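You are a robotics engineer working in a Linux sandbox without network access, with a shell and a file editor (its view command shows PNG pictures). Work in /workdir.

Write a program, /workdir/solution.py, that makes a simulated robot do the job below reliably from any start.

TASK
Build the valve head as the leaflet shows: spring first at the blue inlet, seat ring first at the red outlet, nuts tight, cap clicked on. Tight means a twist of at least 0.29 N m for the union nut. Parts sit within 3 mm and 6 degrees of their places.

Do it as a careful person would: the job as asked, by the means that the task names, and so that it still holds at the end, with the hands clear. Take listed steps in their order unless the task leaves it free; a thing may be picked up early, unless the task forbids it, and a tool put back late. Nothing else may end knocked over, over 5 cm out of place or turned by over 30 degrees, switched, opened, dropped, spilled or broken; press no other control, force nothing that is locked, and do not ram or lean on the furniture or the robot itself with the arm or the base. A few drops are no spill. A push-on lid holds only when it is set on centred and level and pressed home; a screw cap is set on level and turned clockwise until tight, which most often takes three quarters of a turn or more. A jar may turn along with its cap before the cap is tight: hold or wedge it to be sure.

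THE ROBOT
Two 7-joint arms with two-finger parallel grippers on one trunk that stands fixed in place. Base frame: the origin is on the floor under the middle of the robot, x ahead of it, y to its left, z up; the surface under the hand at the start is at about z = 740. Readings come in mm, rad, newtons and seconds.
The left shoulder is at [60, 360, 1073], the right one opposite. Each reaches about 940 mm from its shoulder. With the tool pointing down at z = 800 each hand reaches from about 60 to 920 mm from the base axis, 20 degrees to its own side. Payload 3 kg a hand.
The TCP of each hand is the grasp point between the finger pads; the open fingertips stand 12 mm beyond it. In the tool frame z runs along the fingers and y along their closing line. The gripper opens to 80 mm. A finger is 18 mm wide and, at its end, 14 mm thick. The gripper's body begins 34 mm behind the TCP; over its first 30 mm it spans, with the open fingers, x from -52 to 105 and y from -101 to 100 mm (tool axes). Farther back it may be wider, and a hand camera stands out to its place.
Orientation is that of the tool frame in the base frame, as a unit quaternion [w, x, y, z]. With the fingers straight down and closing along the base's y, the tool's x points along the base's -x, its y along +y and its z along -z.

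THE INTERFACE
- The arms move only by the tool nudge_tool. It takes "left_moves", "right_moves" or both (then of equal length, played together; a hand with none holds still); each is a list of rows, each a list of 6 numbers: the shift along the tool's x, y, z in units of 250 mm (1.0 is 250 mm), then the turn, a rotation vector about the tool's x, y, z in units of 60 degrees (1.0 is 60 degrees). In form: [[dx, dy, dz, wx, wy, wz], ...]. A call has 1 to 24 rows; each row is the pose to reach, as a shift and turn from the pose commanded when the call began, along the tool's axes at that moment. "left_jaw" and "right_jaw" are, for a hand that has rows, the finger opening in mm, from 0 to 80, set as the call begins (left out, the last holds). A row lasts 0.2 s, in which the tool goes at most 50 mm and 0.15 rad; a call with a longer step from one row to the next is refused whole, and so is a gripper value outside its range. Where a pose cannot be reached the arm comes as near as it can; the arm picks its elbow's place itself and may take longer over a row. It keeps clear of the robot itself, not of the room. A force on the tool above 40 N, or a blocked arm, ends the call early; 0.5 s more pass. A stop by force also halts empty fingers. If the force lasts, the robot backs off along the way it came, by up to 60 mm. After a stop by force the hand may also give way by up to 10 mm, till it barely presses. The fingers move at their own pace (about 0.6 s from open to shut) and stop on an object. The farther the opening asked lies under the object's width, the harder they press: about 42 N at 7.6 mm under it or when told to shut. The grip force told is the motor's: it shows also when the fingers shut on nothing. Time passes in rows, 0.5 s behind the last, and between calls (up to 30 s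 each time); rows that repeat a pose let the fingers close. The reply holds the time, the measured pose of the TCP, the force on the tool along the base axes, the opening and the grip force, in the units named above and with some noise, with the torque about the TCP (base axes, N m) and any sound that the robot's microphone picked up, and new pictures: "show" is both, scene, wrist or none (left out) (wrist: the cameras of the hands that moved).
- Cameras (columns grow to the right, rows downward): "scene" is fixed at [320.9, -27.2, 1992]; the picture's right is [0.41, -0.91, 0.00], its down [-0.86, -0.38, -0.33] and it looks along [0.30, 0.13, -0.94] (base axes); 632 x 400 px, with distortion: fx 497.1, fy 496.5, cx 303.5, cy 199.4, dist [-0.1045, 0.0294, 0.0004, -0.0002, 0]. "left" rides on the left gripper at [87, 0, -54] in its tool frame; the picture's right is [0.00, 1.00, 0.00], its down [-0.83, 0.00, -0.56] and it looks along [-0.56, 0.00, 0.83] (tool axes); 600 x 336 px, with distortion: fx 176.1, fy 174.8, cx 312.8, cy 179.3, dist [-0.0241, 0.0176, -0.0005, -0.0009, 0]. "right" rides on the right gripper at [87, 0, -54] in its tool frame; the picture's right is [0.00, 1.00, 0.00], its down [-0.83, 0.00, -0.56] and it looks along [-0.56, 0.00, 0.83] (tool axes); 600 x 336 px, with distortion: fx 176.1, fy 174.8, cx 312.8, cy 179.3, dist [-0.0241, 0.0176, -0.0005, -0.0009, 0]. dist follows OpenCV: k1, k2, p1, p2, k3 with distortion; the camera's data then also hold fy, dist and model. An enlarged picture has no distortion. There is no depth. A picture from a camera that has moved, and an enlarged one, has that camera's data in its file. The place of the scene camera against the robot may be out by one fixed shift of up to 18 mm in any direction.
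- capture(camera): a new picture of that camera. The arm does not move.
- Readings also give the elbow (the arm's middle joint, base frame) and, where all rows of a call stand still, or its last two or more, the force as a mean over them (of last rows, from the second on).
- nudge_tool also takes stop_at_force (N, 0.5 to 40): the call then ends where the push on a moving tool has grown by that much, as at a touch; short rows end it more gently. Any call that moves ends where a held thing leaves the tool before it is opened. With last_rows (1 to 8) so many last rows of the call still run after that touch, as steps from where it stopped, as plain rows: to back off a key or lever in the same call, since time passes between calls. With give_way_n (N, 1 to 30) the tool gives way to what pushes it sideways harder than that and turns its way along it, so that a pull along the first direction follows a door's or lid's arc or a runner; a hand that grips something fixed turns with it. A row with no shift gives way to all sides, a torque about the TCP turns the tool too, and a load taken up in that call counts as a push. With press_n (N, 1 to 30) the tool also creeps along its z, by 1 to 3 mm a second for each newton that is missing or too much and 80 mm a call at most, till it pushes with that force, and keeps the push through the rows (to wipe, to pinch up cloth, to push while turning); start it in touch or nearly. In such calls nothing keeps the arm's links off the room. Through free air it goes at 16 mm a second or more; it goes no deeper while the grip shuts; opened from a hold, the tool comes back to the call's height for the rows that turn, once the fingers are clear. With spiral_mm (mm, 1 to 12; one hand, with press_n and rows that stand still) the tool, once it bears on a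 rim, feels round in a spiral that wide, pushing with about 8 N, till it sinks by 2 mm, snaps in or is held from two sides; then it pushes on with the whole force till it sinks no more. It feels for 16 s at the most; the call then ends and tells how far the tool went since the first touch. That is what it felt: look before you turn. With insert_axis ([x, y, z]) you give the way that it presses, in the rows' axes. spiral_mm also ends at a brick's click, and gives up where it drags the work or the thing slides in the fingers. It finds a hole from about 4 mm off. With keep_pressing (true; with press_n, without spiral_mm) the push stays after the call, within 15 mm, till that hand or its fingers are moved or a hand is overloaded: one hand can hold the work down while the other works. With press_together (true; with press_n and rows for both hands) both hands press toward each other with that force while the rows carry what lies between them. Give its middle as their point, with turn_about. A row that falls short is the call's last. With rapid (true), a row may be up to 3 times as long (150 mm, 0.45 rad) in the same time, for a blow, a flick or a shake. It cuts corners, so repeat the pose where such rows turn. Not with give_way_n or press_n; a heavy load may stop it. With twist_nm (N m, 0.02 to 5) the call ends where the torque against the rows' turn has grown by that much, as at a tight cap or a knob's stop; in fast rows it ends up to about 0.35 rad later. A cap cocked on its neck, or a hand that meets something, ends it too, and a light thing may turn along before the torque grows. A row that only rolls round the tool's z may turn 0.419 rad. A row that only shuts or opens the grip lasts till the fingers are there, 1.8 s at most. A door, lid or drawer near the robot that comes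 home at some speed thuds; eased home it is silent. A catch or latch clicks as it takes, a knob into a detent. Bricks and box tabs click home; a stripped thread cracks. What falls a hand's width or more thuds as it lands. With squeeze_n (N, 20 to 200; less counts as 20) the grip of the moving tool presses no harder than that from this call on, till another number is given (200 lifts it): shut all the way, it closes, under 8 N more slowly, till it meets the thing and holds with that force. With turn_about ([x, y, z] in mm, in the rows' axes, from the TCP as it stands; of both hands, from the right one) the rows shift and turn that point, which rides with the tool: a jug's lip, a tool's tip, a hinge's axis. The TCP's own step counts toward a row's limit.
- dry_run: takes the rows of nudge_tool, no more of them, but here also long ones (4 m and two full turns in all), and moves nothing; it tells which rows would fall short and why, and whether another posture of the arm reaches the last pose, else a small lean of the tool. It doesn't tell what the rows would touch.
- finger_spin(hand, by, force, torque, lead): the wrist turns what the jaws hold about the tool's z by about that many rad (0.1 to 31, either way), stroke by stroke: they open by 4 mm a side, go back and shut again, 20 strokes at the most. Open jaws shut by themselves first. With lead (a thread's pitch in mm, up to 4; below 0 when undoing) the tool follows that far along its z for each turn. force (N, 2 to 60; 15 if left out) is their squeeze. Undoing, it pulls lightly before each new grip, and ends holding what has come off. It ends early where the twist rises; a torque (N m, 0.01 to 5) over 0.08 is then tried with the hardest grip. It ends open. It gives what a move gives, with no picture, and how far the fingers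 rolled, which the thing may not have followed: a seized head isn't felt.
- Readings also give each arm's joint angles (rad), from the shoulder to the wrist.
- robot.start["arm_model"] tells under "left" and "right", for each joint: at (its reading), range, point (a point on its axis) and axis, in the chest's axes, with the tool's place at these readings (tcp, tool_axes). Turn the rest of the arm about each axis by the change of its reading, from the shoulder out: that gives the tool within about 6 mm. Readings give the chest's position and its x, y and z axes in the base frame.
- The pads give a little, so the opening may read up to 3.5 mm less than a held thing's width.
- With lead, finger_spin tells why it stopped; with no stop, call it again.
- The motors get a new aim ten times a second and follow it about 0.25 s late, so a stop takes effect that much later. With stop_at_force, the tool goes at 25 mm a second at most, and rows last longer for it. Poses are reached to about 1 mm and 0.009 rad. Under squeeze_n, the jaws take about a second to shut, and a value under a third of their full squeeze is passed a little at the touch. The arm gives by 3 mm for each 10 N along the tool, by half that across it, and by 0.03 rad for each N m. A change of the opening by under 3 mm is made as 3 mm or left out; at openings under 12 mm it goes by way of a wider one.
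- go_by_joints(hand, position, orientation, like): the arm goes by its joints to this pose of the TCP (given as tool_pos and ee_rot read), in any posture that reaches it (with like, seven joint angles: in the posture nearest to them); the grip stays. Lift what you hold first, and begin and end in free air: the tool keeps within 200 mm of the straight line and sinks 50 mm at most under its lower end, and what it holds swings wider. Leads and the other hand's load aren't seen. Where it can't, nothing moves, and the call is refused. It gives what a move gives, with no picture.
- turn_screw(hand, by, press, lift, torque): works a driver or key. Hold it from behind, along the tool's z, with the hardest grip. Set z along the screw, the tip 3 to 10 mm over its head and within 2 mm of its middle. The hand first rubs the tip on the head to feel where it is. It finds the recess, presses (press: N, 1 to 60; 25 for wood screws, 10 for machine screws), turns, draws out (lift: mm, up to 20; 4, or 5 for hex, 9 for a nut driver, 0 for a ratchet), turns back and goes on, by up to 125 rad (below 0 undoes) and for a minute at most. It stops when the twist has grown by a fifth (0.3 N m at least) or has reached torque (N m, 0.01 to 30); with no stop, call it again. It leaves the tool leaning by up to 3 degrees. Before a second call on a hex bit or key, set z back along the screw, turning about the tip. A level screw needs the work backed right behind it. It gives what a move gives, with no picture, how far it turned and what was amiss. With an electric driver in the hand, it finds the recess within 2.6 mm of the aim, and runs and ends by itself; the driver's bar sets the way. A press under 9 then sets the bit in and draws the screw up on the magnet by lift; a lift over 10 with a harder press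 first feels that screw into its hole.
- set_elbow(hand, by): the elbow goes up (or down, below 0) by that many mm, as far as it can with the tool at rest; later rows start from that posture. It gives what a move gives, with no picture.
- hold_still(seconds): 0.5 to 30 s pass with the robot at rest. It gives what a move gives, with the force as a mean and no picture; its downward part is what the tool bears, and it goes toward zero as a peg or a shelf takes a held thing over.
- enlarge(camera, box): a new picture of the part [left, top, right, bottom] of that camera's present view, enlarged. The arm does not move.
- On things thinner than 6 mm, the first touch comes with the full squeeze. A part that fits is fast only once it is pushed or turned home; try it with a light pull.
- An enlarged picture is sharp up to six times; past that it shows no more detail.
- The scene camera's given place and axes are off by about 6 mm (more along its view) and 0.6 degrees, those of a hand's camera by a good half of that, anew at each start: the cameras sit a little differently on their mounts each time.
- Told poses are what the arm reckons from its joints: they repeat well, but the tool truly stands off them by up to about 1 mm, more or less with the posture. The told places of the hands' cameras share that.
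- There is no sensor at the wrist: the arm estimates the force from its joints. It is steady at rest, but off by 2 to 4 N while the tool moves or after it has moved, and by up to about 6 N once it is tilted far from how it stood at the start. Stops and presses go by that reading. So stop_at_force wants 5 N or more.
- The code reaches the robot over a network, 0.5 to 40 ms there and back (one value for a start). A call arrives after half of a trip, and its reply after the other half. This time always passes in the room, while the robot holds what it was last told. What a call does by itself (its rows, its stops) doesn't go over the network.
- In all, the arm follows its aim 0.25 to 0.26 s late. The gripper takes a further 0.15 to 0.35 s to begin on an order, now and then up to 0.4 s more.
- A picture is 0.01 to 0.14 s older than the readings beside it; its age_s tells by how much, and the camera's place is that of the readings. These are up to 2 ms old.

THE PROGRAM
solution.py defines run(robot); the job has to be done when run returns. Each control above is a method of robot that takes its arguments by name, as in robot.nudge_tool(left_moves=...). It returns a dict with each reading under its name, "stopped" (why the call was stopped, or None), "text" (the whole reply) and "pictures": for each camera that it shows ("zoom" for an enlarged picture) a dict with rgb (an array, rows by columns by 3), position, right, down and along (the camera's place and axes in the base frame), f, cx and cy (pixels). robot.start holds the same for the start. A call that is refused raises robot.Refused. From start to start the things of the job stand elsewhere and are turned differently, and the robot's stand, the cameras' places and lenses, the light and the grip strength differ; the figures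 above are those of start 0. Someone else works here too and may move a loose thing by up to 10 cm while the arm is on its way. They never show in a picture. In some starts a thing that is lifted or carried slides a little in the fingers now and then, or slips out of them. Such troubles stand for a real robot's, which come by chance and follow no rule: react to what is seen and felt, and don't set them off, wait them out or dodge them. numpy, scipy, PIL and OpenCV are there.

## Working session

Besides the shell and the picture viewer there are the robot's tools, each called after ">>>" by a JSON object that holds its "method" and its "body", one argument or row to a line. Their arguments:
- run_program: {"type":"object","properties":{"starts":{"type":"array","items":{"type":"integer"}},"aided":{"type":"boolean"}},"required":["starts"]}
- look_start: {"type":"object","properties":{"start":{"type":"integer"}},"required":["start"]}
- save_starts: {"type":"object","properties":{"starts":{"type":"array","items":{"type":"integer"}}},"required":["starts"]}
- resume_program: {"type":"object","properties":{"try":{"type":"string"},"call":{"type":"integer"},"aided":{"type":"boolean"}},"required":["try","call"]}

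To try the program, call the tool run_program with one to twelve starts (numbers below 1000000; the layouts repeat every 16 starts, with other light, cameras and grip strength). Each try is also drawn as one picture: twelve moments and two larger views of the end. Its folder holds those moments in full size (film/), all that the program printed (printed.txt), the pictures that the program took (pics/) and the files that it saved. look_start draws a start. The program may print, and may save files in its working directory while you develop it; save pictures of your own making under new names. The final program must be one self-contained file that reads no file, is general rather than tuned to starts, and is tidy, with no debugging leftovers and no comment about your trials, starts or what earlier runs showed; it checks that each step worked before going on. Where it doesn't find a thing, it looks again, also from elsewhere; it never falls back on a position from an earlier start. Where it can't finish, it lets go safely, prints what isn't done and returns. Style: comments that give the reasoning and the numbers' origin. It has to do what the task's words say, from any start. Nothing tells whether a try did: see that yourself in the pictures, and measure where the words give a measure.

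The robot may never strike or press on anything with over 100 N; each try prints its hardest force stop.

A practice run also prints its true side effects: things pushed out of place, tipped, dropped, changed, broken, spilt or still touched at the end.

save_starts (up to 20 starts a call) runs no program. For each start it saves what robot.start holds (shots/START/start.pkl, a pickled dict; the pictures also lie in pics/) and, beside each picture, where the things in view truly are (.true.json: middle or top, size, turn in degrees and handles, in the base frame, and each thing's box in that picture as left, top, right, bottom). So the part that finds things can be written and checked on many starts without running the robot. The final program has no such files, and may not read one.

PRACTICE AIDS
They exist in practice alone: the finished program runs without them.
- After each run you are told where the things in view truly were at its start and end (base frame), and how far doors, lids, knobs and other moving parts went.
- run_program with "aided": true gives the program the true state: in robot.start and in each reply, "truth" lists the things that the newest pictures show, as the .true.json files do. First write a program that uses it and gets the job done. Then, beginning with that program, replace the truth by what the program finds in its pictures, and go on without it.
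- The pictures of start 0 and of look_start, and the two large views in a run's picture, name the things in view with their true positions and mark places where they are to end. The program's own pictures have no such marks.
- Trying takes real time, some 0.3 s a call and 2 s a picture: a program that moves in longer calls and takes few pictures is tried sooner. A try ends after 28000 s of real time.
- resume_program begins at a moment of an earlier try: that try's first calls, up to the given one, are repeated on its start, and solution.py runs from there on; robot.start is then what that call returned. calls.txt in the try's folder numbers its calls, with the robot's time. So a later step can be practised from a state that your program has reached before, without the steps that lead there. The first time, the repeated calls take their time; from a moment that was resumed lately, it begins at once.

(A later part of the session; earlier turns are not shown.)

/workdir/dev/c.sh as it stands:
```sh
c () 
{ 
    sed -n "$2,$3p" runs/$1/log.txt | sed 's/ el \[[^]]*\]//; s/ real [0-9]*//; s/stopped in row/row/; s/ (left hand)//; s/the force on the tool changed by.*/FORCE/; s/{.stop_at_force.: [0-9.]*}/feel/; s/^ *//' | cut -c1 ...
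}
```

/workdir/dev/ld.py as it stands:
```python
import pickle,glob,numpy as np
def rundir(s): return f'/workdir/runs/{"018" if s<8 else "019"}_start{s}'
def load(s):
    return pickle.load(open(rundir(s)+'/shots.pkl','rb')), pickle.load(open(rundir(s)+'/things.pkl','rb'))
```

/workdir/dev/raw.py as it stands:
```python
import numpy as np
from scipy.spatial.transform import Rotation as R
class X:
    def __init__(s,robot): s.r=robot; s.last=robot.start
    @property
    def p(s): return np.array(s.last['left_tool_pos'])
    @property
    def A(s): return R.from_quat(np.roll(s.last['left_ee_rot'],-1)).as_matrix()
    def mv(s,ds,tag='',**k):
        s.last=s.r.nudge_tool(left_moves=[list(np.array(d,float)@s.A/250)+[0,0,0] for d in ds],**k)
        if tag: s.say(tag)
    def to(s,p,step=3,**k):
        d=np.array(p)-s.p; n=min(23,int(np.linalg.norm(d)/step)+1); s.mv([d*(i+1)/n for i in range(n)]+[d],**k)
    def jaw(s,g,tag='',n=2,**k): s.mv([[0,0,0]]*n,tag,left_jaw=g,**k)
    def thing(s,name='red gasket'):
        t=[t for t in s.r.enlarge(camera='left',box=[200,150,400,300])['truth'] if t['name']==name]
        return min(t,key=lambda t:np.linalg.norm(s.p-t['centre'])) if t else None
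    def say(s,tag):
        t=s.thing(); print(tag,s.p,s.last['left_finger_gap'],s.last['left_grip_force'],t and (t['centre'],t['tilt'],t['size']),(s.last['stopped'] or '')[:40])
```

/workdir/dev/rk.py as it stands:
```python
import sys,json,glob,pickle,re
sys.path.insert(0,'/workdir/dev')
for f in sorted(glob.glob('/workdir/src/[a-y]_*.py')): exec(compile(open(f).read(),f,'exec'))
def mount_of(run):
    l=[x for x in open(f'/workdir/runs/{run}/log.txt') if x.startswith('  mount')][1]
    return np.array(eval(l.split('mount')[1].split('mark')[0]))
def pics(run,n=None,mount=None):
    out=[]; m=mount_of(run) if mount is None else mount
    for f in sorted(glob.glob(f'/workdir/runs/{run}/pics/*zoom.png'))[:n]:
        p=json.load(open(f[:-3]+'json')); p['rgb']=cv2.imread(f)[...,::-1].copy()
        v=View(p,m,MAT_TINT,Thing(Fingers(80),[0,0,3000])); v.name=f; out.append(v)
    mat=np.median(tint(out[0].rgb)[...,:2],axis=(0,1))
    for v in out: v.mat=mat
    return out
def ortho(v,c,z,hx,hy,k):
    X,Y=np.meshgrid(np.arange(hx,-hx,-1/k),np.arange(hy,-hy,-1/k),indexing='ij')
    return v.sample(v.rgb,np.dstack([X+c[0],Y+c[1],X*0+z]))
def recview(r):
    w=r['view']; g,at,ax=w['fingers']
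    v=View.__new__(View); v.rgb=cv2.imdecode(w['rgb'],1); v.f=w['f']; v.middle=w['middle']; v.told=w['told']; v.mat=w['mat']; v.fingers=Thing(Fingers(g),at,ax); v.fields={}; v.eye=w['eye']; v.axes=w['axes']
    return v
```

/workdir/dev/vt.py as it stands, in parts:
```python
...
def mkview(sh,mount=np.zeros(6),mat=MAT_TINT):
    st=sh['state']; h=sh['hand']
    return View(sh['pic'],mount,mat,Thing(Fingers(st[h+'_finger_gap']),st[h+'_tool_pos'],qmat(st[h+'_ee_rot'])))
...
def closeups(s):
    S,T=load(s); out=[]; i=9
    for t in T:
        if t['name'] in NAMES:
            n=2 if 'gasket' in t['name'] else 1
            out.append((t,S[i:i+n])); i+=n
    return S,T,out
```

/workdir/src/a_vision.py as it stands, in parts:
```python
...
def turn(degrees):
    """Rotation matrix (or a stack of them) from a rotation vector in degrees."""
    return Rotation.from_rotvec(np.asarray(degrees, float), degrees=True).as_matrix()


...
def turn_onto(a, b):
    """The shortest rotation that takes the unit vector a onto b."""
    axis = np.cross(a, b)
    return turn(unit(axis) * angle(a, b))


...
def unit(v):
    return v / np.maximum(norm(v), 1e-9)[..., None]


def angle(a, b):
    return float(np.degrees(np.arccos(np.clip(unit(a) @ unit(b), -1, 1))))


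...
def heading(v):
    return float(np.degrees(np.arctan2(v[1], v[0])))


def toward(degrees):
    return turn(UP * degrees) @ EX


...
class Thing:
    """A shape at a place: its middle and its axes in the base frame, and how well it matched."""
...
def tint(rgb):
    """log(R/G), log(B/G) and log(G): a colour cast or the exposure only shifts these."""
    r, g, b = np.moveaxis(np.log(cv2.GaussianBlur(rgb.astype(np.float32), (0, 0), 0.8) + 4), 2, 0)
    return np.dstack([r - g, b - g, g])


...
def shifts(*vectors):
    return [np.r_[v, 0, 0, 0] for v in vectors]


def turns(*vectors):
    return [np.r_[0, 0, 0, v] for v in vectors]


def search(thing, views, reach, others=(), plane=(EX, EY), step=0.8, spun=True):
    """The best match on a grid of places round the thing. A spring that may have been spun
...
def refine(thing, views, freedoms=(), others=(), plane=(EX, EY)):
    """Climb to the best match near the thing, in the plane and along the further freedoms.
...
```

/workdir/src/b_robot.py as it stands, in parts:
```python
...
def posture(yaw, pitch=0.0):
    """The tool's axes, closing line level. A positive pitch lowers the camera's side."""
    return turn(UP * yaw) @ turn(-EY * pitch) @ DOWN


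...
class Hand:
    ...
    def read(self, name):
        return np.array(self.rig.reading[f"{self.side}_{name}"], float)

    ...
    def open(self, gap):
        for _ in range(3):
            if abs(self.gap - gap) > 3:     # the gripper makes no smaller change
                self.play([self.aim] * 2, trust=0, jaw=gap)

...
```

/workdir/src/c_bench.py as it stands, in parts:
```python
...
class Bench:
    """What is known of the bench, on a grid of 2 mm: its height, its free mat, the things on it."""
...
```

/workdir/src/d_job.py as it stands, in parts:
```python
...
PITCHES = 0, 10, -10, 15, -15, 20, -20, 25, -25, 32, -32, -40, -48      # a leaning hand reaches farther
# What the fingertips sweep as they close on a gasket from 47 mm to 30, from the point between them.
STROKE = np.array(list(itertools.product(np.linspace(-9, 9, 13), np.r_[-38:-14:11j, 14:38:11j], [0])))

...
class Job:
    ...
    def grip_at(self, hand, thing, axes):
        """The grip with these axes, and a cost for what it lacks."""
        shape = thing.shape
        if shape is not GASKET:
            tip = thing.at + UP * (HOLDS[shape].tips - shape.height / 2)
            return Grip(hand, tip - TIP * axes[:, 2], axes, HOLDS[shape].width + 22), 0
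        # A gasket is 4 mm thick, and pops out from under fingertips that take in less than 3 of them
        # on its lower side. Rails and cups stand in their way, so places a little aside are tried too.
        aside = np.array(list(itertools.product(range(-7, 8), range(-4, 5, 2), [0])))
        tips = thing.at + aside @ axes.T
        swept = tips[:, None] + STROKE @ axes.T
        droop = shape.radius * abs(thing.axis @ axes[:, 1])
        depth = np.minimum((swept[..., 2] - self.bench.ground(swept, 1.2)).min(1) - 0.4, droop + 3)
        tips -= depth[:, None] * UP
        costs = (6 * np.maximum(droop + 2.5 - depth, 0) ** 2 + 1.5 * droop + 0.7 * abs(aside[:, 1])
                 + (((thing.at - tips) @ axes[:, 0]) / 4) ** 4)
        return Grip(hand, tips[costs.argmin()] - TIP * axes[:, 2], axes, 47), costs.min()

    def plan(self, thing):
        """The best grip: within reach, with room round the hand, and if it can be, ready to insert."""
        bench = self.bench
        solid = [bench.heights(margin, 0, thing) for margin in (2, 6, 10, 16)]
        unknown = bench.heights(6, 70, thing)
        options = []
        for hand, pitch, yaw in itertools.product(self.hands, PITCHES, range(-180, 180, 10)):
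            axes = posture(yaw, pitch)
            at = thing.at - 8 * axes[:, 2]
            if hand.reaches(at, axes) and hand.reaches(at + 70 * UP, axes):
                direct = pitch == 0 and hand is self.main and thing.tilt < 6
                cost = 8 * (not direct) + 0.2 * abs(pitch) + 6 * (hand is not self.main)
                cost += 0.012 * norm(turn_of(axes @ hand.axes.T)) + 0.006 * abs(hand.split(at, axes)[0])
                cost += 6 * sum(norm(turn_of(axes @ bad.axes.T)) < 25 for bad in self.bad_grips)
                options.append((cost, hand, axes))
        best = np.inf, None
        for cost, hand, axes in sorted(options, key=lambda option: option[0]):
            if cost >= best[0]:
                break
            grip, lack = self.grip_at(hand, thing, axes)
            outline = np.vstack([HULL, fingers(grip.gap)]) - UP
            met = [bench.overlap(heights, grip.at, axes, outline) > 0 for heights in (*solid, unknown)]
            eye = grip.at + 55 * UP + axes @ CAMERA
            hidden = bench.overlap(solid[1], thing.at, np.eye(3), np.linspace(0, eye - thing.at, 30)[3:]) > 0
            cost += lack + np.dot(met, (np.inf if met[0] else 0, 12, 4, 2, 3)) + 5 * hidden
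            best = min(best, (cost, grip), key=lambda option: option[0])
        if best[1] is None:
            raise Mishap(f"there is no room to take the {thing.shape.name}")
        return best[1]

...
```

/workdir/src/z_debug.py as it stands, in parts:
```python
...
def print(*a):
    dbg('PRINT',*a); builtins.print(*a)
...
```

>>> {"method": "resume_program", "body": {
  "try": "026_start14",
  "call": 123,
  "aided": true
}}

```text
start 14: the program ran to its end; ended at 240 s after 65 calls; force stops 0; side effects: none; picture: runs/028_start14/film.png
truly, at the start (base frame, mm): valve head body middle [660.0, 135.0, 773.0], turned -75.0 degrees; valve spring middle [777.0, 274.0, 750.0], turned -76.0 degrees; valve ball middle [717.0, 16.0, 751.0], turned -17.0 degrees; seat ring middle [832.0, 238.0, 746.0], turned -96.0 degrees; red gasket middle [837.0, 162.0, 756.0], turned -90.0 degrees; seat ring middle [748.0, 355.0, 746.0], turned -73.0 degrees; valve ball middle [659.0, 25.0, 751.0], turned -26.0 degrees; valve spring middle [625.0, 252.0, 750.0], turned 153.0 degrees; red gasket middle [835.0, 79.0, 756.0], turned -86.0 degrees; barbed hose tail middle [763.0, -55.0, 762.0], turned -159.0 degrees; filling nozzle middle [917.0, 492.0, 767.0], turned 65.0 degrees; union nut middle [587.0, 346.0, 749.0], turned 55.0 degrees; union nut middle [782.0, 425.0, 749.0], turned -14.0 degrees; nozzle cap middle [850.0, 375.0, 750.0], turned -97.0 degrees; coil nut middle [667.0, -157.0, 746.0], turned -90.0 degrees; coil nut middle [742.0, -157.0, 746.0], turned -90.0 degrees
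truly, at the end (base frame, mm): valve head body middle [660.0, 135.0, 773.0], turned -75.0 degrees; valve spring middle [777.0, 274.0, 750.0], turned -76.0 degrees; valve ball middle [717.0, 16.0, 751.0], turned -17.0 degrees; seat ring middle [832.0, 238.0, 746.0], turned -96.0 degrees; red gasket middle [764.0, 210.0, 742.0], turned 127.0 degrees; seat ring middle [748.0, 355.0, 746.0], turned -73.0 degrees; valve ball middle [659.0, 25.0, 751.0], turned -26.0 degrees; valve spring middle [625.0, 252.0, 750.0], turned 153.0 degrees; red gasket middle [835.0, 79.0, 756.0], turned -86.0 degrees; barbed hose tail middle [763.0, -55.0, 762.0], turned -159.0 degrees; filling nozzle middle [917.0, 492.0, 767.0], turned 65.0 degrees; union nut middle [587.0, 346.0, 749.0], turned 55.0 degrees; union nut middle [782.0, 425.0, 749.0], turned -14.0 degrees; nozzle cap middle [850.0, 375.0, 750.0], turned -97.0 degrees; valve head leaflet middle [996.0, 102.0, 873.0], turned -89.0 degrees; coil nut middle [742.0, -157.0, 746.0], turned -90.0 degrees
B close [761.5 209.  753. ] 24.0 3.0 ([762.0, 211.0, 742.0], 0, [36.0, 36.0, 4.0]) 
 lift [762.1 209.4 762.4] 24.0 2.7 ([762.0, 211.0, 752.0], 0, [36.0, 36.0, 4.0]) 
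 second [762.1 209.5 762.3] 18.2 2.9 ([762.0, 211.0, 750.0], 0, [36.0, 36.0, 4.0]) stopped in row 2 (left hand): the held t
 open [762.1 209.5 762.3] 49.5 0.1 ([762.0, 211.0, 742.0], 0, [36.0, 36.0, 4.0]) 
D close [762.3 209.3 753.6] 28.2 2.2 ([762.0, 211.0, 742.0], 0, [36.0, 36.0, 4.0]) 
 lift [763.  209.  762.1] 28.2 2.2 ([763.0, 211.0, 749.0], 0, [36.0, 36.0, 4.0]) 
 fast [763.  208.7 813.2] 27.5 0.0 ([763.0, 211.0, 742.0], 0, [36.0, 36.0, 4.0]) 
 open [762.8 208.5 757.8] 49.5 0.0 ([763.0, 211.0, 742.0], 0, [36.0, 36.0, 4.0]) 
E close [764.1 208.9 753.2] 32.0 1.0 ([764.0, 211.0, 745.0], 10, [36.0, 36.0, 4.0]) 
 lift [763.6 208.9 763.7] 31.5 0.1 ([764.0, 211.0, 742.0], 0, [36.0, 36.0, 4.0]) 
 fast [763.2 208.6 812.3] 31.5 0.1 ([764.0, 211.0, 742.0], 0, [36.0, 36.0, 4.0]) 
 open [763.8 209.2 758.2] 49.5 0.1 ([764.0, 211.0, 742.0], 0, [36.0, 36.0, 4.0]) 
F close [764.9 208.9 752.9] 21.0 5.5 ([765.0, 210.0, 742.0], 0, [36.0, 36.0, 4.0]) 
 lift [764.8 209.6 762.5] 21.0 5.9 ([765.0, 211.0, 752.0], 0, [36.0, 36.0, 4.0]) 
 fast [765.1 208.3 813.3] 21.0 5.4 ([765.0, 210.0, 803.0], 0, [36.0, 36.0, 4.0]) 
 open [764.4 209.  757.4] 50.0 0.2 ([764.0, 211.0, 742.0], 0, [36.0, 36.0, 4.0]) 
C close [765.  208.7 753.5] 17.5 16.1 ([765.0, 210.0, 742.0], 0, [36.0, 36.0, 4.0]) 
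 lift [765.1 209.1 763. ] 17.5 16.4 ([765.0, 211.0, 752.0], 0, [36.0, 36.0, 4.0]) 
 fast [765.  208.5 813.1] 17.5 16.3 ([765.0, 210.0, 802.0], 0, [36.0, 36.0, 4.0]) 
 open [764.1 208.9 757.3] 49.5 0.0 ([764.0, 210.0, 742.0], 0, [36.0, 36.0, 4.0])
```

```bash
cd /workdir; cat dev/raw.py - > solution.py <<'E'
def run(robot):
    x=X(robot); p=x.p; off=p-x.thing()['centre']
    for name,a,step in (('C',0,1),('C2',0,3),('B',24,1),('B2',24,3),('E',33,3),('C3',0,12)):
        x.jaw(a,name+' close',squeeze_n=20,n=3); x.to(p+[0,0,12],step=step,tag=' lift')
        x.jaw(a,' wait') if 0 else x.mv([[0,0,0]]*3,' wait')
        t=x.thing()
        x.jaw(47,' open'); x.to(p+[0,0,15]); 
        if x.thing()['centre'][2]>749: break
        p=off+x.thing()['centre']; x.to(p+[0,0,10]); x.to(p,step=2,stop_at_force=6)
E
```

```text
(no output)
```

>>> {"method": "resume_program", "body": {
  "try": "026_start11",
  "call": 84,
  "aided": true
}}

```text
start 11: the program ran to its end; ended at 180 s after 85 calls; force stops 0; side effects: none; picture: runs/029_start11/film.png
truly, at the start (base frame, mm): valve head body middle [506.0, -32.0, 773.0], turned 110.0 degrees; valve spring middle [589.0, 214.0, 750.0], turned -126.0 degrees; valve ball middle [601.0, -92.0, 751.0], turned 172.0 degrees; seat ring middle [591.0, 101.0, 746.0], turned -121.0 degrees; red gasket middle [733.0, 114.0, 756.0], turned -88.0 degrees; seat ring middle [753.0, 239.0, 746.0], turned -133.0 degrees; valve ball middle [756.0, -154.0, 751.0], turned 122.0 degrees; valve spring middle [544.0, 295.0, 750.0], turned -70.0 degrees; red gasket middle [738.0, 2.0, 748.0], turned -102.0 degrees; barbed hose tail middle [700.0, 446.0, 762.0], turned -60.0 degrees; filling nozzle middle [631.0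, 336.0, 767.0], turned -10.0 degrees; union nut middle [460.0, 236.0, 749.0], turned -30.0 degrees; union nut middle [514.0, 412.0, 749.0], turned -177.0 degrees; nozzle cap middle [824.0, 362.0, 750.0], turned 145.0 degrees; coil nut middle [567.0, -207.0, 746.0], turned -90.0 degrees; coil nut middle [642.0, -207.0, 746.0], turned -90.0 degrees
truly, at the end (base frame, mm): valve head body middle [506.0, -32.0, 773.0], turned 110.0 degrees; valve spring middle [589.0, 214.0, 750.0], turned -126.0 degrees; valve ball middle [601.0, -92.0, 751.0], turned 172.0 degrees; seat ring middle [591.0, 101.0, 746.0], turned -121.0 degrees; red gasket middle [733.0, 114.0, 756.0], turned -88.0 degrees; seat ring middle [753.0, 239.0, 746.0], turned -133.0 degrees; valve ball middle [756.0, -154.0, 751.0], turned 122.0 degrees; valve spring middle [544.0, 295.0, 750.0], turned -70.0 degrees; red gasket middle [738.0, 5.0, 748.0], turned -106.0 degrees; barbed hose tail middle [700.0, 446.0, 762.0], turned -60.0 degrees; filling nozzle middle [631.0, 336.0, 767.0], turned -10.0 degrees; union nut middle [460.0, 236.0, 749.0], turned -30.0 degrees; union nut middle [514.0, 412.0, 749.0], turned -177.0 degrees; nozzle cap middle [824.0, 362.0, 750.0], turned 145.0 degrees; valve head leaflet middle [935.0, 58.0, 873.0], turned -89.0 degrees; coil nut middle [717.0, -207.0, 746.0], turned -90.0 degrees
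C close [738.6   2.  758.5] 34.6 20.1 ([738.0, 2.0, 749.0], 1, [36.0, 36.0, 4.0]) 
 lift [738.5   2.  770.3] 15.5 0.1 ([738.0, 3.0, 748.0], 0, [36.0, 36.0, 4.0]) stopped in row 13 (left hand): the held 
 wait [738.6   2.  770.4] 0.0 14.0 ([738.0, 3.0, 748.0], 0, [36.0, 36.0, 4.0]) 
 open [738.6   2.  770.4] 46.4 0.0 ([738.0, 3.0, 748.0], 0, [36.0, 36.0, 4.0]) 
C2 close [738.2   2.6 758.4] 34.6 19.2 ([738.0, 3.0, 749.0], 1, [36.0, 36.0, 4.0]) 
 lift [738.8   3.5 770.2] 16.2 0.3 ([738.0, 3.0, 748.0], 0, [36.0, 36.0, 4.0]) stopped in row 6 (left hand): the held t
 wait [738.8   3.5 770.1] 0.0 6.2 ([738.0, 3.0, 748.0], 0, [36.0, 36.0, 4.0]) 
 open [738.8   3.5 770.2] 47.5 0.1 ([738.0, 3.0, 748.0], 0, [36.0, 36.0, 4.0]) 
B close [738.5   2.9 758.4] 34.6 19.0 ([738.0, 3.0, 748.0], 0, [36.0, 36.0, 4.0]) 
 lift [738.4   2.3 767.2] 23.0 0.0 ([738.0, 3.0, 748.0], 0, [36.0, 36.0, 4.0]) stopped in row 10 (left hand): the held 
 wait [738.3   2.3 767. ] 23.0 0.0 ([738.0, 3.0, 748.0], 0, [36.0, 36.0, 4.0]) 
 open [738.3   2.3 767. ] 47.2 0.1 ([738.0, 3.0, 748.0], 0, [36.0, 36.0, 4.0]) 
B2 close [738.3   2.5 758.5] 34.6 18.7 ([738.0, 3.0, 749.0], 1, [36.0, 36.0, 4.0]) 
 lift [738.5   3.  770.7] 23.0 0.1 ([737.0, 4.0, 748.0], 0, [36.0, 36.0, 4.0]) stopped in row 5 (left hand): the held t
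 wait [738.6   3.  770.6] 23.0 0.1 ([737.0, 4.0, 748.0], 0, [36.0, 36.0, 4.0]) 
 open [738.6   3.  770.6] 47.2 0.1 ([737.0, 4.0, 748.0], 0, [36.0, 36.0, 4.0]) 
E close [737.5   3.5 758.3] 34.9 7.1 ([737.0, 4.0, 750.0], 3, [36.0, 36.0, 4.0]) 
 lift [737.6   4.3 770.1] 33.1 0.1 ([737.0, 5.0, 748.0], 0, [36.0, 36.0, 4.0]) 
 wait [737.5   4.3 769.9] 33.1 0.0 ([737.0, 5.0, 748.0], 0, [36.0, 36.0, 4.0]) stopped in row 1 (left hand): the held t
 open [737.5   4.3 769.9] 47.2 0.2 ([737.0, 5.0, 748.0], 0, [36.0, 36.0, 4.0]) 
C3 close [736.9   5.2 758.3] 34.6 22.4 ([737.0, 5.0, 751.0], 4, [36.0, 36.0, 4.0]) 
 lift [737.5   4.1 770.3] 11.2 0.2 ([738.0, 5.0, 748.0], 0, [36.0, 36.0, 4.0]) stopped in row 3 (left hand): the held t
 wait [737.5   4.2 770.7] 0.0 6.4 ([738.0, 5.0, 748.0], 0, [36.0, 36.0, 4.0]) 
 open [737.5   4.2 770.7] 47.2 0.1 ([738.0, 5.0, 748.0], 0, [36.0, 36.0, 4.0])
```

```bash
cd /workdir; cat dev/raw.py - > solution.py <<'E'
def run(robot):
    x=X(robot); p=x.p; off=p-x.thing()['centre']
    x.jaw(24,' close',squeeze_n=20,n=3)
    for i in range(7): x.mv([[0,0,1.3]]*2,' lift')
    for name,a,rows in (('diag',24,[[0,0,5],[0,0,8],[-10,0,12],[-25,0,14]]),('fast',24,[[0,0,30],[-30,0,40]]),('fast0',0,[[0,0,30],[-30,0,40]]),('d2',24,[[-4,0,6],[-12,0,12],[-25,0,14]])):
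        x.jaw(47,' open'); x.to(p+[0,0,15]); 
        t=x.thing()
        if t['centre'][2]>749 or abs(t['centre'][0]-737)>5: break
        p=off+t['centre']; x.to(p+[0,0,10]); x.to(p,step=2,stop_at_force=6)
        x.jaw(a,name+' close',squeeze_n=20,n=3); x.mv(rows,' moved'); x.mv([[0,0,0]]*3,' wait')
E
```

```text
(no output)
```

>>> {"method": "resume_program", "body": {
  "try": "026_start11",
  "call": 84,
  "aided": true
}}

```text
start 11: the program ran to its end; ended at 142 s after 33 calls; force stops 0; side effects: none; picture: runs/030_start11/film.png
truly, at the start (base frame, mm): valve head body middle [506.0, -32.0, 773.0], turned 110.0 degrees; valve spring middle [589.0, 214.0, 750.0], turned -126.0 degrees; valve ball middle [601.0, -92.0, 751.0], turned 172.0 degrees; seat ring middle [591.0, 101.0, 746.0], turned -121.0 degrees; red gasket middle [733.0, 114.0, 756.0], turned -88.0 degrees; seat ring middle [753.0, 239.0, 746.0], turned -133.0 degrees; valve ball middle [756.0, -154.0, 751.0], turned 122.0 degrees; valve spring middle [544.0, 295.0, 750.0], turned -70.0 degrees; red gasket middle [738.0, 2.0, 748.0], turned -102.0 degrees; barbed hose tail middle [700.0, 446.0, 762.0], turned -60.0 degrees; filling nozzle middle [631.0, 336.0, 767.0], turned -10.0 degrees; union nut middle [460.0, 236.0, 749.0], turned -30.0 degrees; union nut middle [514.0, 412.0, 749.0], turned -177.0 degrees; nozzle cap middle [824.0, 362.0, 750.0], turned 145.0 degrees; coil nut middle [567.0, -207.0, 746.0], turned -90.0 degrees; coil nut middle [642.0, -207.0, 746.0], turned -90.0 degrees
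truly, at the end (base frame, mm): valve head body middle [506.0, -32.0, 773.0], turned 110.0 degrees; valve spring middle [589.0, 214.0, 750.0], turned -126.0 degrees; valve ball middle [601.0, -92.0, 751.0], turned 172.0 degrees; seat ring middle [591.0, 101.0, 746.0], turned -121.0 degrees; red gasket middle [733.0, 114.0, 756.0], turned -88.0 degrees; seat ring middle [753.0, 239.0, 746.0], turned -133.0 degrees; valve ball middle [756.0, -154.0, 751.0], turned 122.0 degrees; valve spring middle [544.0, 295.0, 750.0], turned -70.0 degrees; red gasket middle [730.0, 3.0, 752.0], turned -105.0 degrees; barbed hose tail middle [700.0, 446.0, 762.0], turned -60.0 degrees; filling nozzle middle [631.0, 336.0, 767.0], turned -10.0 degrees; union nut middle [460.0, 236.0, 749.0], turned -30.0 degrees; union nut middle [514.0, 412.0, 749.0], turned -177.0 degrees; nozzle cap middle [824.0, 362.0, 750.0], turned 145.0 degrees; valve head leaflet middle [935.0, 58.0, 873.0], turned -89.0 degrees; coil nut middle [717.0, -207.0, 746.0], turned -90.0 degrees
 close [738.6   2.  758.5] 34.6 20.1 ([738.0, 2.0, 749.0], 1, [36.0, 36.0, 4.0]) 
 lift [738.4   2.3 759.7] 34.6 20.3 ([738.0, 2.0, 750.0], 1, [36.0, 36.0, 4.0]) 
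 lift [738.5   2.2 760.9] 34.6 19.8 ([738.0, 2.0, 752.0], 1, [36.0, 36.0, 4.0]) 
 lift [738.6   2.2 762.2] 34.6 23.1 ([738.0, 2.0, 752.0], 1, [36.0, 36.0, 4.0]) 
 lift [738.5   2.  763.5] 34.6 22.3 ([739.0, 2.0, 752.0], 1, [36.0, 36.0, 4.0]) 
 lift [738.5   2.2 764.8] 25.6 0.0 ([738.0, 3.0, 748.0], 0, [36.0, 36.0, 4.0]) stopped in row 2 (left hand): the held t
 lift [738.6   2.3 766.1] 25.6 0.2 ([738.0, 3.0, 748.0], 0, [36.0, 36.0, 4.0]) 
 lift [738.5   2.3 767.4] 25.6 0.1 ([738.0, 3.0, 748.0], 0, [36.0, 36.0, 4.0]) 
 open [738.4   2.3 767.4] 47.5 0.0 ([738.0, 3.0, 748.0], 0, [36.0, 36.0, 4.0]) 
diag close [738.9   2.2 758.5] 34.6 20.3 ([739.0, 3.0, 750.0], 2, [36.0, 36.0, 4.0]) 
 moved [713.6   2.2 772.4] 24.1 0.1 ([730.0, 3.0, 752.0], 13, [36.0, 36.0, 4.0]) stopped in row 4 (left hand): the held t
 wait [713.7   2.2 772.4] 24.1 0.0 ([730.0, 3.0, 752.0], 13, [36.0, 36.0, 4.0]) 
 open [713.7   2.2 772.5] 47.2 0.0 ([730.0, 3.0, 752.0], 13, [36.0, 36.0, 4.0])
```

```bash
cd /workdir; cat > dev/gk1.py <<'E'
from vt import *
import pickle
out={}
for s in range(16):
    S,T,cl=closeups(s)
    V=[mkview(sh) for sh in S[:9]]
    mat=np.median(tint(V[4].rgb)[...,:2],axis=(0,1))
    G=[]
    for t,shots in cl:
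        if 'gasket' not in t['name']: continue
        views=[mkview(sh,mat=mat) for sh in shots]
        th=Thing(GASKET,t['centre'])
        leans=[0*UP]+[t['tilt']*toward(a) for a in range(0,360,45)]*(t['tilt']>2)
        m=max((search(Thing(GASKET,th.at,turn(l)),views[:1],8) for l in leans),key=lambda m:m.score)
        m=refine(m,views[:1],turns(4*EX,4*EY)+shifts(2*UP))
        d=heading(m.axis); print(s,t['centre'],t['tilt'],round(m.tilt),round(d),round(m.score,2))
        G.append((t['centre'],t['tilt'],d))
    out[s]=G
pickle.dump(out,open('gaskets.pkl','wb'))
E
cd dev; python gk1.py | awk '$5>2'
```

```text
0 [832.0, 15.0, 755.0] 3 3 -81 0.89
1 [733.0, -6.0, 752.0] 13 12 -113 0.93
2 [736.0, 23.0, 756.0] 5 5 -86 0.89
4 [742.0, -14.0, 752.0] 12 12 -77 0.83
5 [723.0, 52.0, 755.0] 26 31 168 0.86
8 [826.0, 38.0, 753.0] 17 17 -121 0.91
9 [737.0, 119.0, 755.0] 4 5 -87 0.91
14 [835.0, 79.0, 756.0] 6 5 -108 0.87
15 [788.0, 47.0, 752.0] 12 13 -84 0.82
```

```bash
cd /workdir; python - <<'E'
def sub(f,a,b,n=1):
    s=open(f).read(); assert s.count(a)>=1,(f,a); open(f,'w').write(s.replace(a,b,n))
D='src/d_job.py'
sub(D,'''        for hand, pitch, yaw in itertools.product(self.hands, PITCHES, range(-180, 180, 10)):
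            axes = posture(yaw, pitch)
            at = thing.at - 8 * axes[:, 2]
''','''        shares = (0, 0.6, 1) if thing.tilt > 3 else (0,)
        for hand, pitch, yaw, share in itertools.product(self.hands, PITCHES, range(-180, 180, 10), shares):
            # If the part leans, the closing line leans with it, as far as there is room for that.
            axes, y = posture(yaw, pitch), toward(yaw + 90)
            axes = turn_onto(y, unit(y - share * thing.axis * (thing.axis @ y))) @ axes
            at = thing.at - 8 * axes[:, 2]
''')
sub(D,"cost = 8 * (not direct) + 0.2 * abs(pitch)","cost = 8 * (not direct) + 0.2 * angle(axes[:, 2], -UP)")
sub(D,"direct = pitch == 0 and hand is","direct = pitch == share == 0 and hand is")
sub(D,"from 47 mm to 30","from 45 mm to 24")
sub(D,"np.r_[-38:-14:11j, 14:38:11j]","np.r_[-36.5:-12:11j, 12:36.5:11j]")
sub(D,"axes, 47), costs.min()","axes, 45), costs.min()")
E
cat > dev/gk2.py <<'E'
from rk import *
import time
G=pickle.load(open('gaskets.pkl','rb'))
class H(Hand):
    def __init__(s,side): s.side=side; s.sign=1 if side=='left' else -1; s.shoulder=np.array([60.,360*s.sign,1073])
    axes=DOWN
def job(rack):
    j=Job.__new__(Job); j.bench=Bench(); j.hands=H('left'),H('right'); j.main=j.hands[0]; j.bad_grips=[]; j.bench.rack=Thing(RACK,[*rack,740]); 
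    j.bench.tall=np.clip((j.bench.places[...,0]-rack[0]-62)*2.4,0,330)
    return j
if __name__=='__main__':
  for s,gs in G.items():
    X=737+50*round((gs[0][0][0]-737)/50); Y=41+50*(s in(3,7,14,15))+100*(s==9)
    for c,t,d in gs:
        j=job((X,Y)); th=Thing(GASKET,c,turn(np.cross(UP,toward(d))*t)); t0=time.time()
        if t==0: th.at[2]=756 if c[2]>750 else 748
        g=j.plan(th); print(s,c,t,round(d),'|',g.hand.side,'yaw',round(heading(-g.axes[:,0])),'pitch',round(np.degrees(np.arcsin(-g.axes[2,0]))),'roll',round(np.degrees(np.arcsin(g.axes[2,1]))),'lack %.1f'%j.grip_at(g.hand,th,g.axes)[1],'tip',np.round((g.at+12*g.axes[:,2]-th.at)@g.axes,1),'%.1fs'%(time.time()-t0))
E
cd dev; python gk2.py
```

```text
0 [837.0, 112.0, 756.0] 0 117 | left yaw 0 pitch 10 roll 0 lack 0.6 tip [-3.6  0.   2.5] 0.1s
0 [832.0, 15.0, 755.0] 3 -81 | left yaw -60 pitch 32 roll 0 lack 0.6 tip [-2.2  0.   2.8] 0.2s
1 [734.0, 125.0, 756.0] 0 -157 | left yaw 0 pitch 0 roll 0 lack 4.9 tip [0.  0.  1.6] 0.2s
1 [733.0, -6.0, 752.0] 13 -113 | left yaw 40 pitch 10 roll 0 lack 5.6 tip [-0.2  4.   4.4] 1.7s
2 [735.0, 116.0, 756.0] 0 -40 | left yaw 0 pitch 0 roll 0 lack 4.9 tip [0.  0.  1.6] 0.2s
2 [736.0, 23.0, 756.0] 5 -86 | left yaw -31 pitch 10 roll 4 lack 0.4 tip [-1.6 -0.2  2.2] 0.8s
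3 [788.0, 174.0, 756.0] 0 -53 | left yaw 0 pitch 0 roll 0 lack 4.9 tip [0.  0.  1.6] 0.2s
3 [784.0, 98.0, 756.0] 0 -98 | left yaw 0 pitch 0 roll 0 lack 4.9 tip [0.  0.  1.6] 0.2s
4 [737.0, 112.0, 756.0] 0 -45 | left yaw 0 pitch 0 roll 0 lack 4.9 tip [0.  0.  1.6] 0.2s
4 [742.0, -14.0, 752.0] 12 -77 | left yaw -41 pitch 0 roll 7 lack 16.8 tip [6.  3.8 1.3] 2.6s
5 [737.0, 112.0, 756.0] 0 129 | left yaw 0 pitch 0 roll 0 lack 4.9 tip [0.  0.  1.6] 0.3s
5 [723.0, 52.0, 755.0] 26 168 | left yaw -27 pitch 0 roll 7 lack 1.0 tip [ 2.  -0.3  2.1] 0.8s
6 [748.0, 120.0, 756.0] 0 -127 | left yaw 0 pitch 0 roll 0 lack 4.9 tip [0.  0.  1.6] 0.2s
6 [734.0, 49.0, 756.0] 0 -73 | left yaw 0 pitch 0 roll 0 lack 4.9 tip [0.  0.  1.6] 0.3s
7 [736.0, 174.0, 756.0] 0 -79 | left yaw 0 pitch 0 roll 0 lack 4.9 tip [0.  0.  1.6] 0.2s
7 [737.0, 104.0, 756.0] 0 171 | left yaw 0 pitch 0 roll 0 lack 4.9 tip [0.  0.  1.6] 0.2s
8 [837.0, 112.0, 756.0] 0 50 | left yaw 0 pitch 10 roll 0 lack 0.6 tip [-3.6  0.   2.5] 0.1s
8 [826.0, 38.0, 753.0] 17 -121 | left yaw -75 pitch 9 roll 13 lack 3.7 tip [-4.7 -0.4  1.9] 0.5s
9 [738.0, 219.0, 756.0] 0 -97 | left yaw 0 pitch 0 roll 0 lack 4.9 tip [0.  0.  1.6] 0.2s
9 [737.0, 119.0, 755.0] 4 -87 | left yaw -40 pitch 0 roll 3 lack 8.6 tip [ 2.  -0.1  1.3] 2.1s
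10 [784.0, 119.0, 756.0] 0 -164 | left yaw 0 pitch 0 roll 0 lack 4.9 tip [0.  0.  1.6] 0.2s
10 [790.0, 52.0, 756.0] 0 -129 | left yaw 0 pitch 10 roll 0 lack 0.5 tip [-1.6  0.   2.2] 0.2s
11 [733.0, 114.0, 756.0] 0 -146 | left yaw 0 pitch 0 roll 0 lack 4.9 tip [0.  0.  1.6] 0.2s
11 [738.0, 2.0, 748.0] 0 83 | left yaw -40 pitch 20 roll 0 lack 17.2 tip [-6.6 -0.   1.1] 0.9s
12 [738.0, 122.0, 756.0] 0 -71 | left yaw 0 pitch 0 roll 0 lack 4.9 tip [0.  0.  1.6] 0.2s
12 [737.0, 64.0, 756.0] 0 -39 | left yaw 0 pitch 0 roll 0 lack 4.9 tip [0.  0.  1.6] 0.3s
13 [834.0, 118.0, 756.0] 0 -45 | left yaw 0 pitch 10 roll 0 lack 6.9 tip [-6.5  0.   3. ] 0.3s
13 [837.0, 54.0, 756.0] 0 54 | left yaw 0 pitch 20 roll 0 lack 0.3 tip [-3.   0.   2.8] 0.1s
14 [837.0, 162.0, 756.0] 0 68 | left yaw 0 pitch 10 roll 0 lack 0.6 tip [-3.6  0.   2.5] 0.1s
14 [835.0, 79.0, 756.0] 6 -108 | left yaw -41 pitch 10 roll 6 lack 0.0 tip [-1.6 -0.2  2.4] 0.3s
15 [776.0, 157.0, 756.0] 0 -144 | left yaw 0 pitch 0 roll 0 lack 4.9 tip [0.  0.  1.6] 0.2s
15 [788.0, 47.0, 752.0] 12 -84 | left yaw -40 pitch 25 roll 0 lack 7.5 tip [-4.9  2.   4.6] 1.3s
```

```bash
cd /workdir; . dev/c.sh; n=$(grep -n "PRINT" runs/026_start0/log.txt | head -1 | cut -d: -f1); c 026_start0 $((n-12)) $((n-1)); echo; n=$(grep -n "was stopped" runs/026_start9/log.txt | head -1 | cut -d: -f1); c 026_start9 $((n-34)) $((n+8)); grep loose runs/026_start9/log.txt | cut -c1-700
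```

```text
mv r t=201.4 n=9  p=[654.9, -85.7, 933.3] gap 46.9/0.0 F [1.7, 0.5, -1.3] Tz 0.08 
mv r t=203.7 n=9  p=[789.4, -13.4, 848.5] gap 46.9/0.1 F [0.9, 0.2, -0.4] Tz 0.05 
mv r t=205.4 n=6  p=[834.1, 12.1, 819.1] gap 46.9/0.1 F [0.7, 0.9, -1.6] Tz 0.1 
> examine [] call 140
fit#46 [examine] gasket at [832.8, 14.6, 755.1] tilt 3.4 score 0.85 col 1.00 | err [0.8, -0.4, 0.1] tilt 3
mv r t=207.7 n=9  p=[816.9, 4.4, 820.3] gap 46.9/0.0 F [0.5, 0.6, -1.2] Tz 0.11 
mv r t=208.4 n=6  p=[815.9, 2.6, 820.9] gap 46.9/0.1 F [-0.1, 0.8, -1.6] Tz 0.11 
fit#47 [examine] gasket at [832.6, 14.4, 755.4] tilt 3.2 score 0.83 col 1.00 | err [0.6, -0.6, 0.4] tilt 3
> plan [] call 144
grip left [831.5, 10.5, 765.4] yaw -10 pitch 20 lack 8.5
mv r t=209.9 n=2  p=[815.4, 3.0, 824.8] gap 46.9/0.0 F [0.6, 1.0, -1.1] Tz 0.13 
mv r t=211.2 n=9  p=[813.9, 2.3, 823.9] gap 46.9/0.1 F [0.0, 0.9, -1.0] Tz 0.09 

> locate ['gasket'] call 73
> plan [] call 73
grip left [736.0, 115.2, 762.4] yaw -110 pitch 0 lack 0.3
mv l t=102.5 n=2  p=[480.3, 160.7, 828.8] gap 27.2/0.0 F [1.0, -1.6, 0.1] Tz -0.12 
mv l t=104.8 n=9  p=[644.9, 131.3, 818.1] gap 27.2/0.0 F [-1.3, 0.5, 1.2] Tz 0.0 
mv l t=106.9 n=8  p=[735.7, 115.7, 816.9] gap 27.2/0.0 F [0.9, 0.9, 2.0] Tz -0.07 
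mv l t=108.2 n=2 {'left_jaw': 47.0} p=[735.7, 115.7, 816.9] gap 47.2/0.0 F [0.9, 0.9, 2.0] Tz -0.06 
> examine [] call 77
fit#28 [examine] gasket at [736.7, 118.4, 755.8] tilt 4.1 score 0.92 col 1.00 | err [-0.3, -0.6, 0.8] tilt 4
mv l t=110.7 n=9  p=[707.6, 125.8, 817.5] gap 47.2/0.1 F [1.5, -0.8, 0.4] Tz -0.09 
mv l t=111.6 n=2  p=[707.6, 125.9, 817.4] gap 47.2/0.1 F [1.5, -0.8, 0.4] Tz -0.1 
fit#29 [examine] gasket at [736.5, 118.2, 755.3] tilt 3.8 score 0.87 col 1.00 | err [-0.5, -0.8, 0.3] tilt 4
> plan [] call 81
grip left [736.5, 118.2, 764.3] yaw -90 pitch 0 lack 0.1
mv l t=114.3 n=8  p=[736.6, 117.9, 804.0] gap 47.2/0.0 F [-0.8, -0.3, 0.5] Tz -0.06 
fit#30 [pick] gasket at [736.8, 118.3, 755.3] tilt 3.8 score 0.89 col 1.00 | err [-0.2, -0.7, 0.3] tilt 4
rack [736.7, 141.2, 740.4] yaw 0.0 score 0.60
mv l t=115.3 n=2  p=[736.6, 117.9, 804.0] gap 47.2/0.1 F [-0.8, -0.3, 0.5] Tz -0.06 
mv l t=117.2 n=7 feel p=[737.0, 118.9, 774.5] gap 47.2/0.1 F [1.6, -1.2, 1.6] Tz -0.06 
mv l t=118.1 n=2  p=[736.9, 118.9, 774.6] gap 47.2/0.1 F [1.9, -1.0, 1.3] Tz -0.05 
mv l t=119.0 n=2  p=[736.9, 117.9, 773.5] gap 47.2/0.0 F [1.1, 0.0, 1.2] Tz -0.01 
mv l t=120.7 n=6 feel p=[736.9, 118.0, 763.8] gap 47.2/0.1 F [0.2, -0.6, 2.4] Tz 0.0 
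> close_on [] call 88
mv l t=122.4 n=2 {'squeeze_n': 20, 'left_jaw': 30.0} p=[736.8, 118.0, 763.9] gap 29.6/1.3 F [0.1, -0.6, 2.6] Tz 0.0 
mv l t=124.1 n=6  p=[736.6, 118.0, 776.5] gap 29.6/1.2 F [1.1, 0.0, -0.8] Tz -0.16 
mv l t=125.2 n=2 {'left_jaw': 25.0} p=[736.6, 118.0, 776.5] gap 25.2/2.1 F [1.1, 0.1, -0.7] Tz -0.17 
fit#31 [close_on] gasket at [736.2, 122.8, 767.9] tilt 6.3 score 0.77 col 1.00 | err [-0.8, 3.8, 3.9] tilt 4
load [4.76, -0.47, 8.57] gap 25.2
> set_down [] call 92
mv l t=126.3 n=2  p=[736.9, 119.0, 791.1] gap 25.2/2.5 F [1.4, 1.2, 1.3] Tz -0.06 
mv l t=127.6 n=4  p=[736.8, 118.8, 791.0] gap 25.2/3.1 F [1.4, 1.2, 1.4] Tz -0.06 
fit#32 [check_load] gasket at [736.3, 123.5, 782.5] tilt 6.0 score 0.63 col 1.00 | err [-0.7, 3.5, 3.5] tilt 4
load [4.76, -0.47, 8.57] False
mv l t=129.7 n=9  p=[684.0, 128.2, 780.1] gap 25.2/2.3 F [2.0, -0.9, 1.3] Tz -0.07 ['row 7: the held thing left the tool; the commanded pose is now the measured one'
PRINT Trying again: the arm was stopped on its way.
> set_down [] call 96
mv l t=130.9 n=3  p=[683.3, 128.2, 808.8] gap 25.2/2.0 F [0.7, 0.4, 0.4] Tz -0.11 
mv tuck t=132.3 p=[683.8, 128.3, 808.6] 
mv l t=133.6 n=4  p=[683.8, 128.2, 808.6] gap 25.2/2.6 F [0.0, 0.4, 0.1] Tz -0.11 
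fit#33 [check_load] gasket at [686.5, 131.5, 799.5] tilt 2.7 score 0.60 col 1.00 | err [2.5, 2.5, 3.5] tilt 2
load [4.76, -0.13, 8.57] False
mv l t=135.8 n=7  p=[658.4, 154.0, 793.4] gap 31.6/27.2 F [0.2, -0.2, 2.2] Tz 0.04 
mv l t=137.1 n=16 feel p=[659.2, 153.4, 790.6] gap 34.8/22.9 F [0.5, 0.1, 0.6] Tz 0.0 ['row 4: FORCE
  loose [('seat ring', [716.0, 287.0, 746.0], np.float64(0.81)), ('seat ring', [648.0, 238.0, 746.0], np.float64(0.81)), ('union nut', [735.0, 516.0, 749.0], np.float64(0.71)), ('ball', [503.0, 20.0, 751.0], np.float64(0.8)), ('union nut', [526.0, 510.0, 749.0], np.float64(0.7)), ('hose tail', [648.0, 71.0, 763.0], np.float64(0.79)), ('ball', [737.0, 341.0, 751.0], np.float64(0.78)), ('gasket', [737.0, 118.0, 753.0], np.float64(0.76)), ('gasket', [738.0, 219.0, 753.0], np.float64(0.74)), ('spring', [605.0, 343.0, 751.0], np.float64(0.68)), ('cap', [693.0, 418.0, 750.0], np.float64(0.67)), ('nozzle', [836.0, 511.0, 767.0], np.float64(0.63)), ('spring', [612.0, 447.0, 751.0], np.float64(0.63))
```

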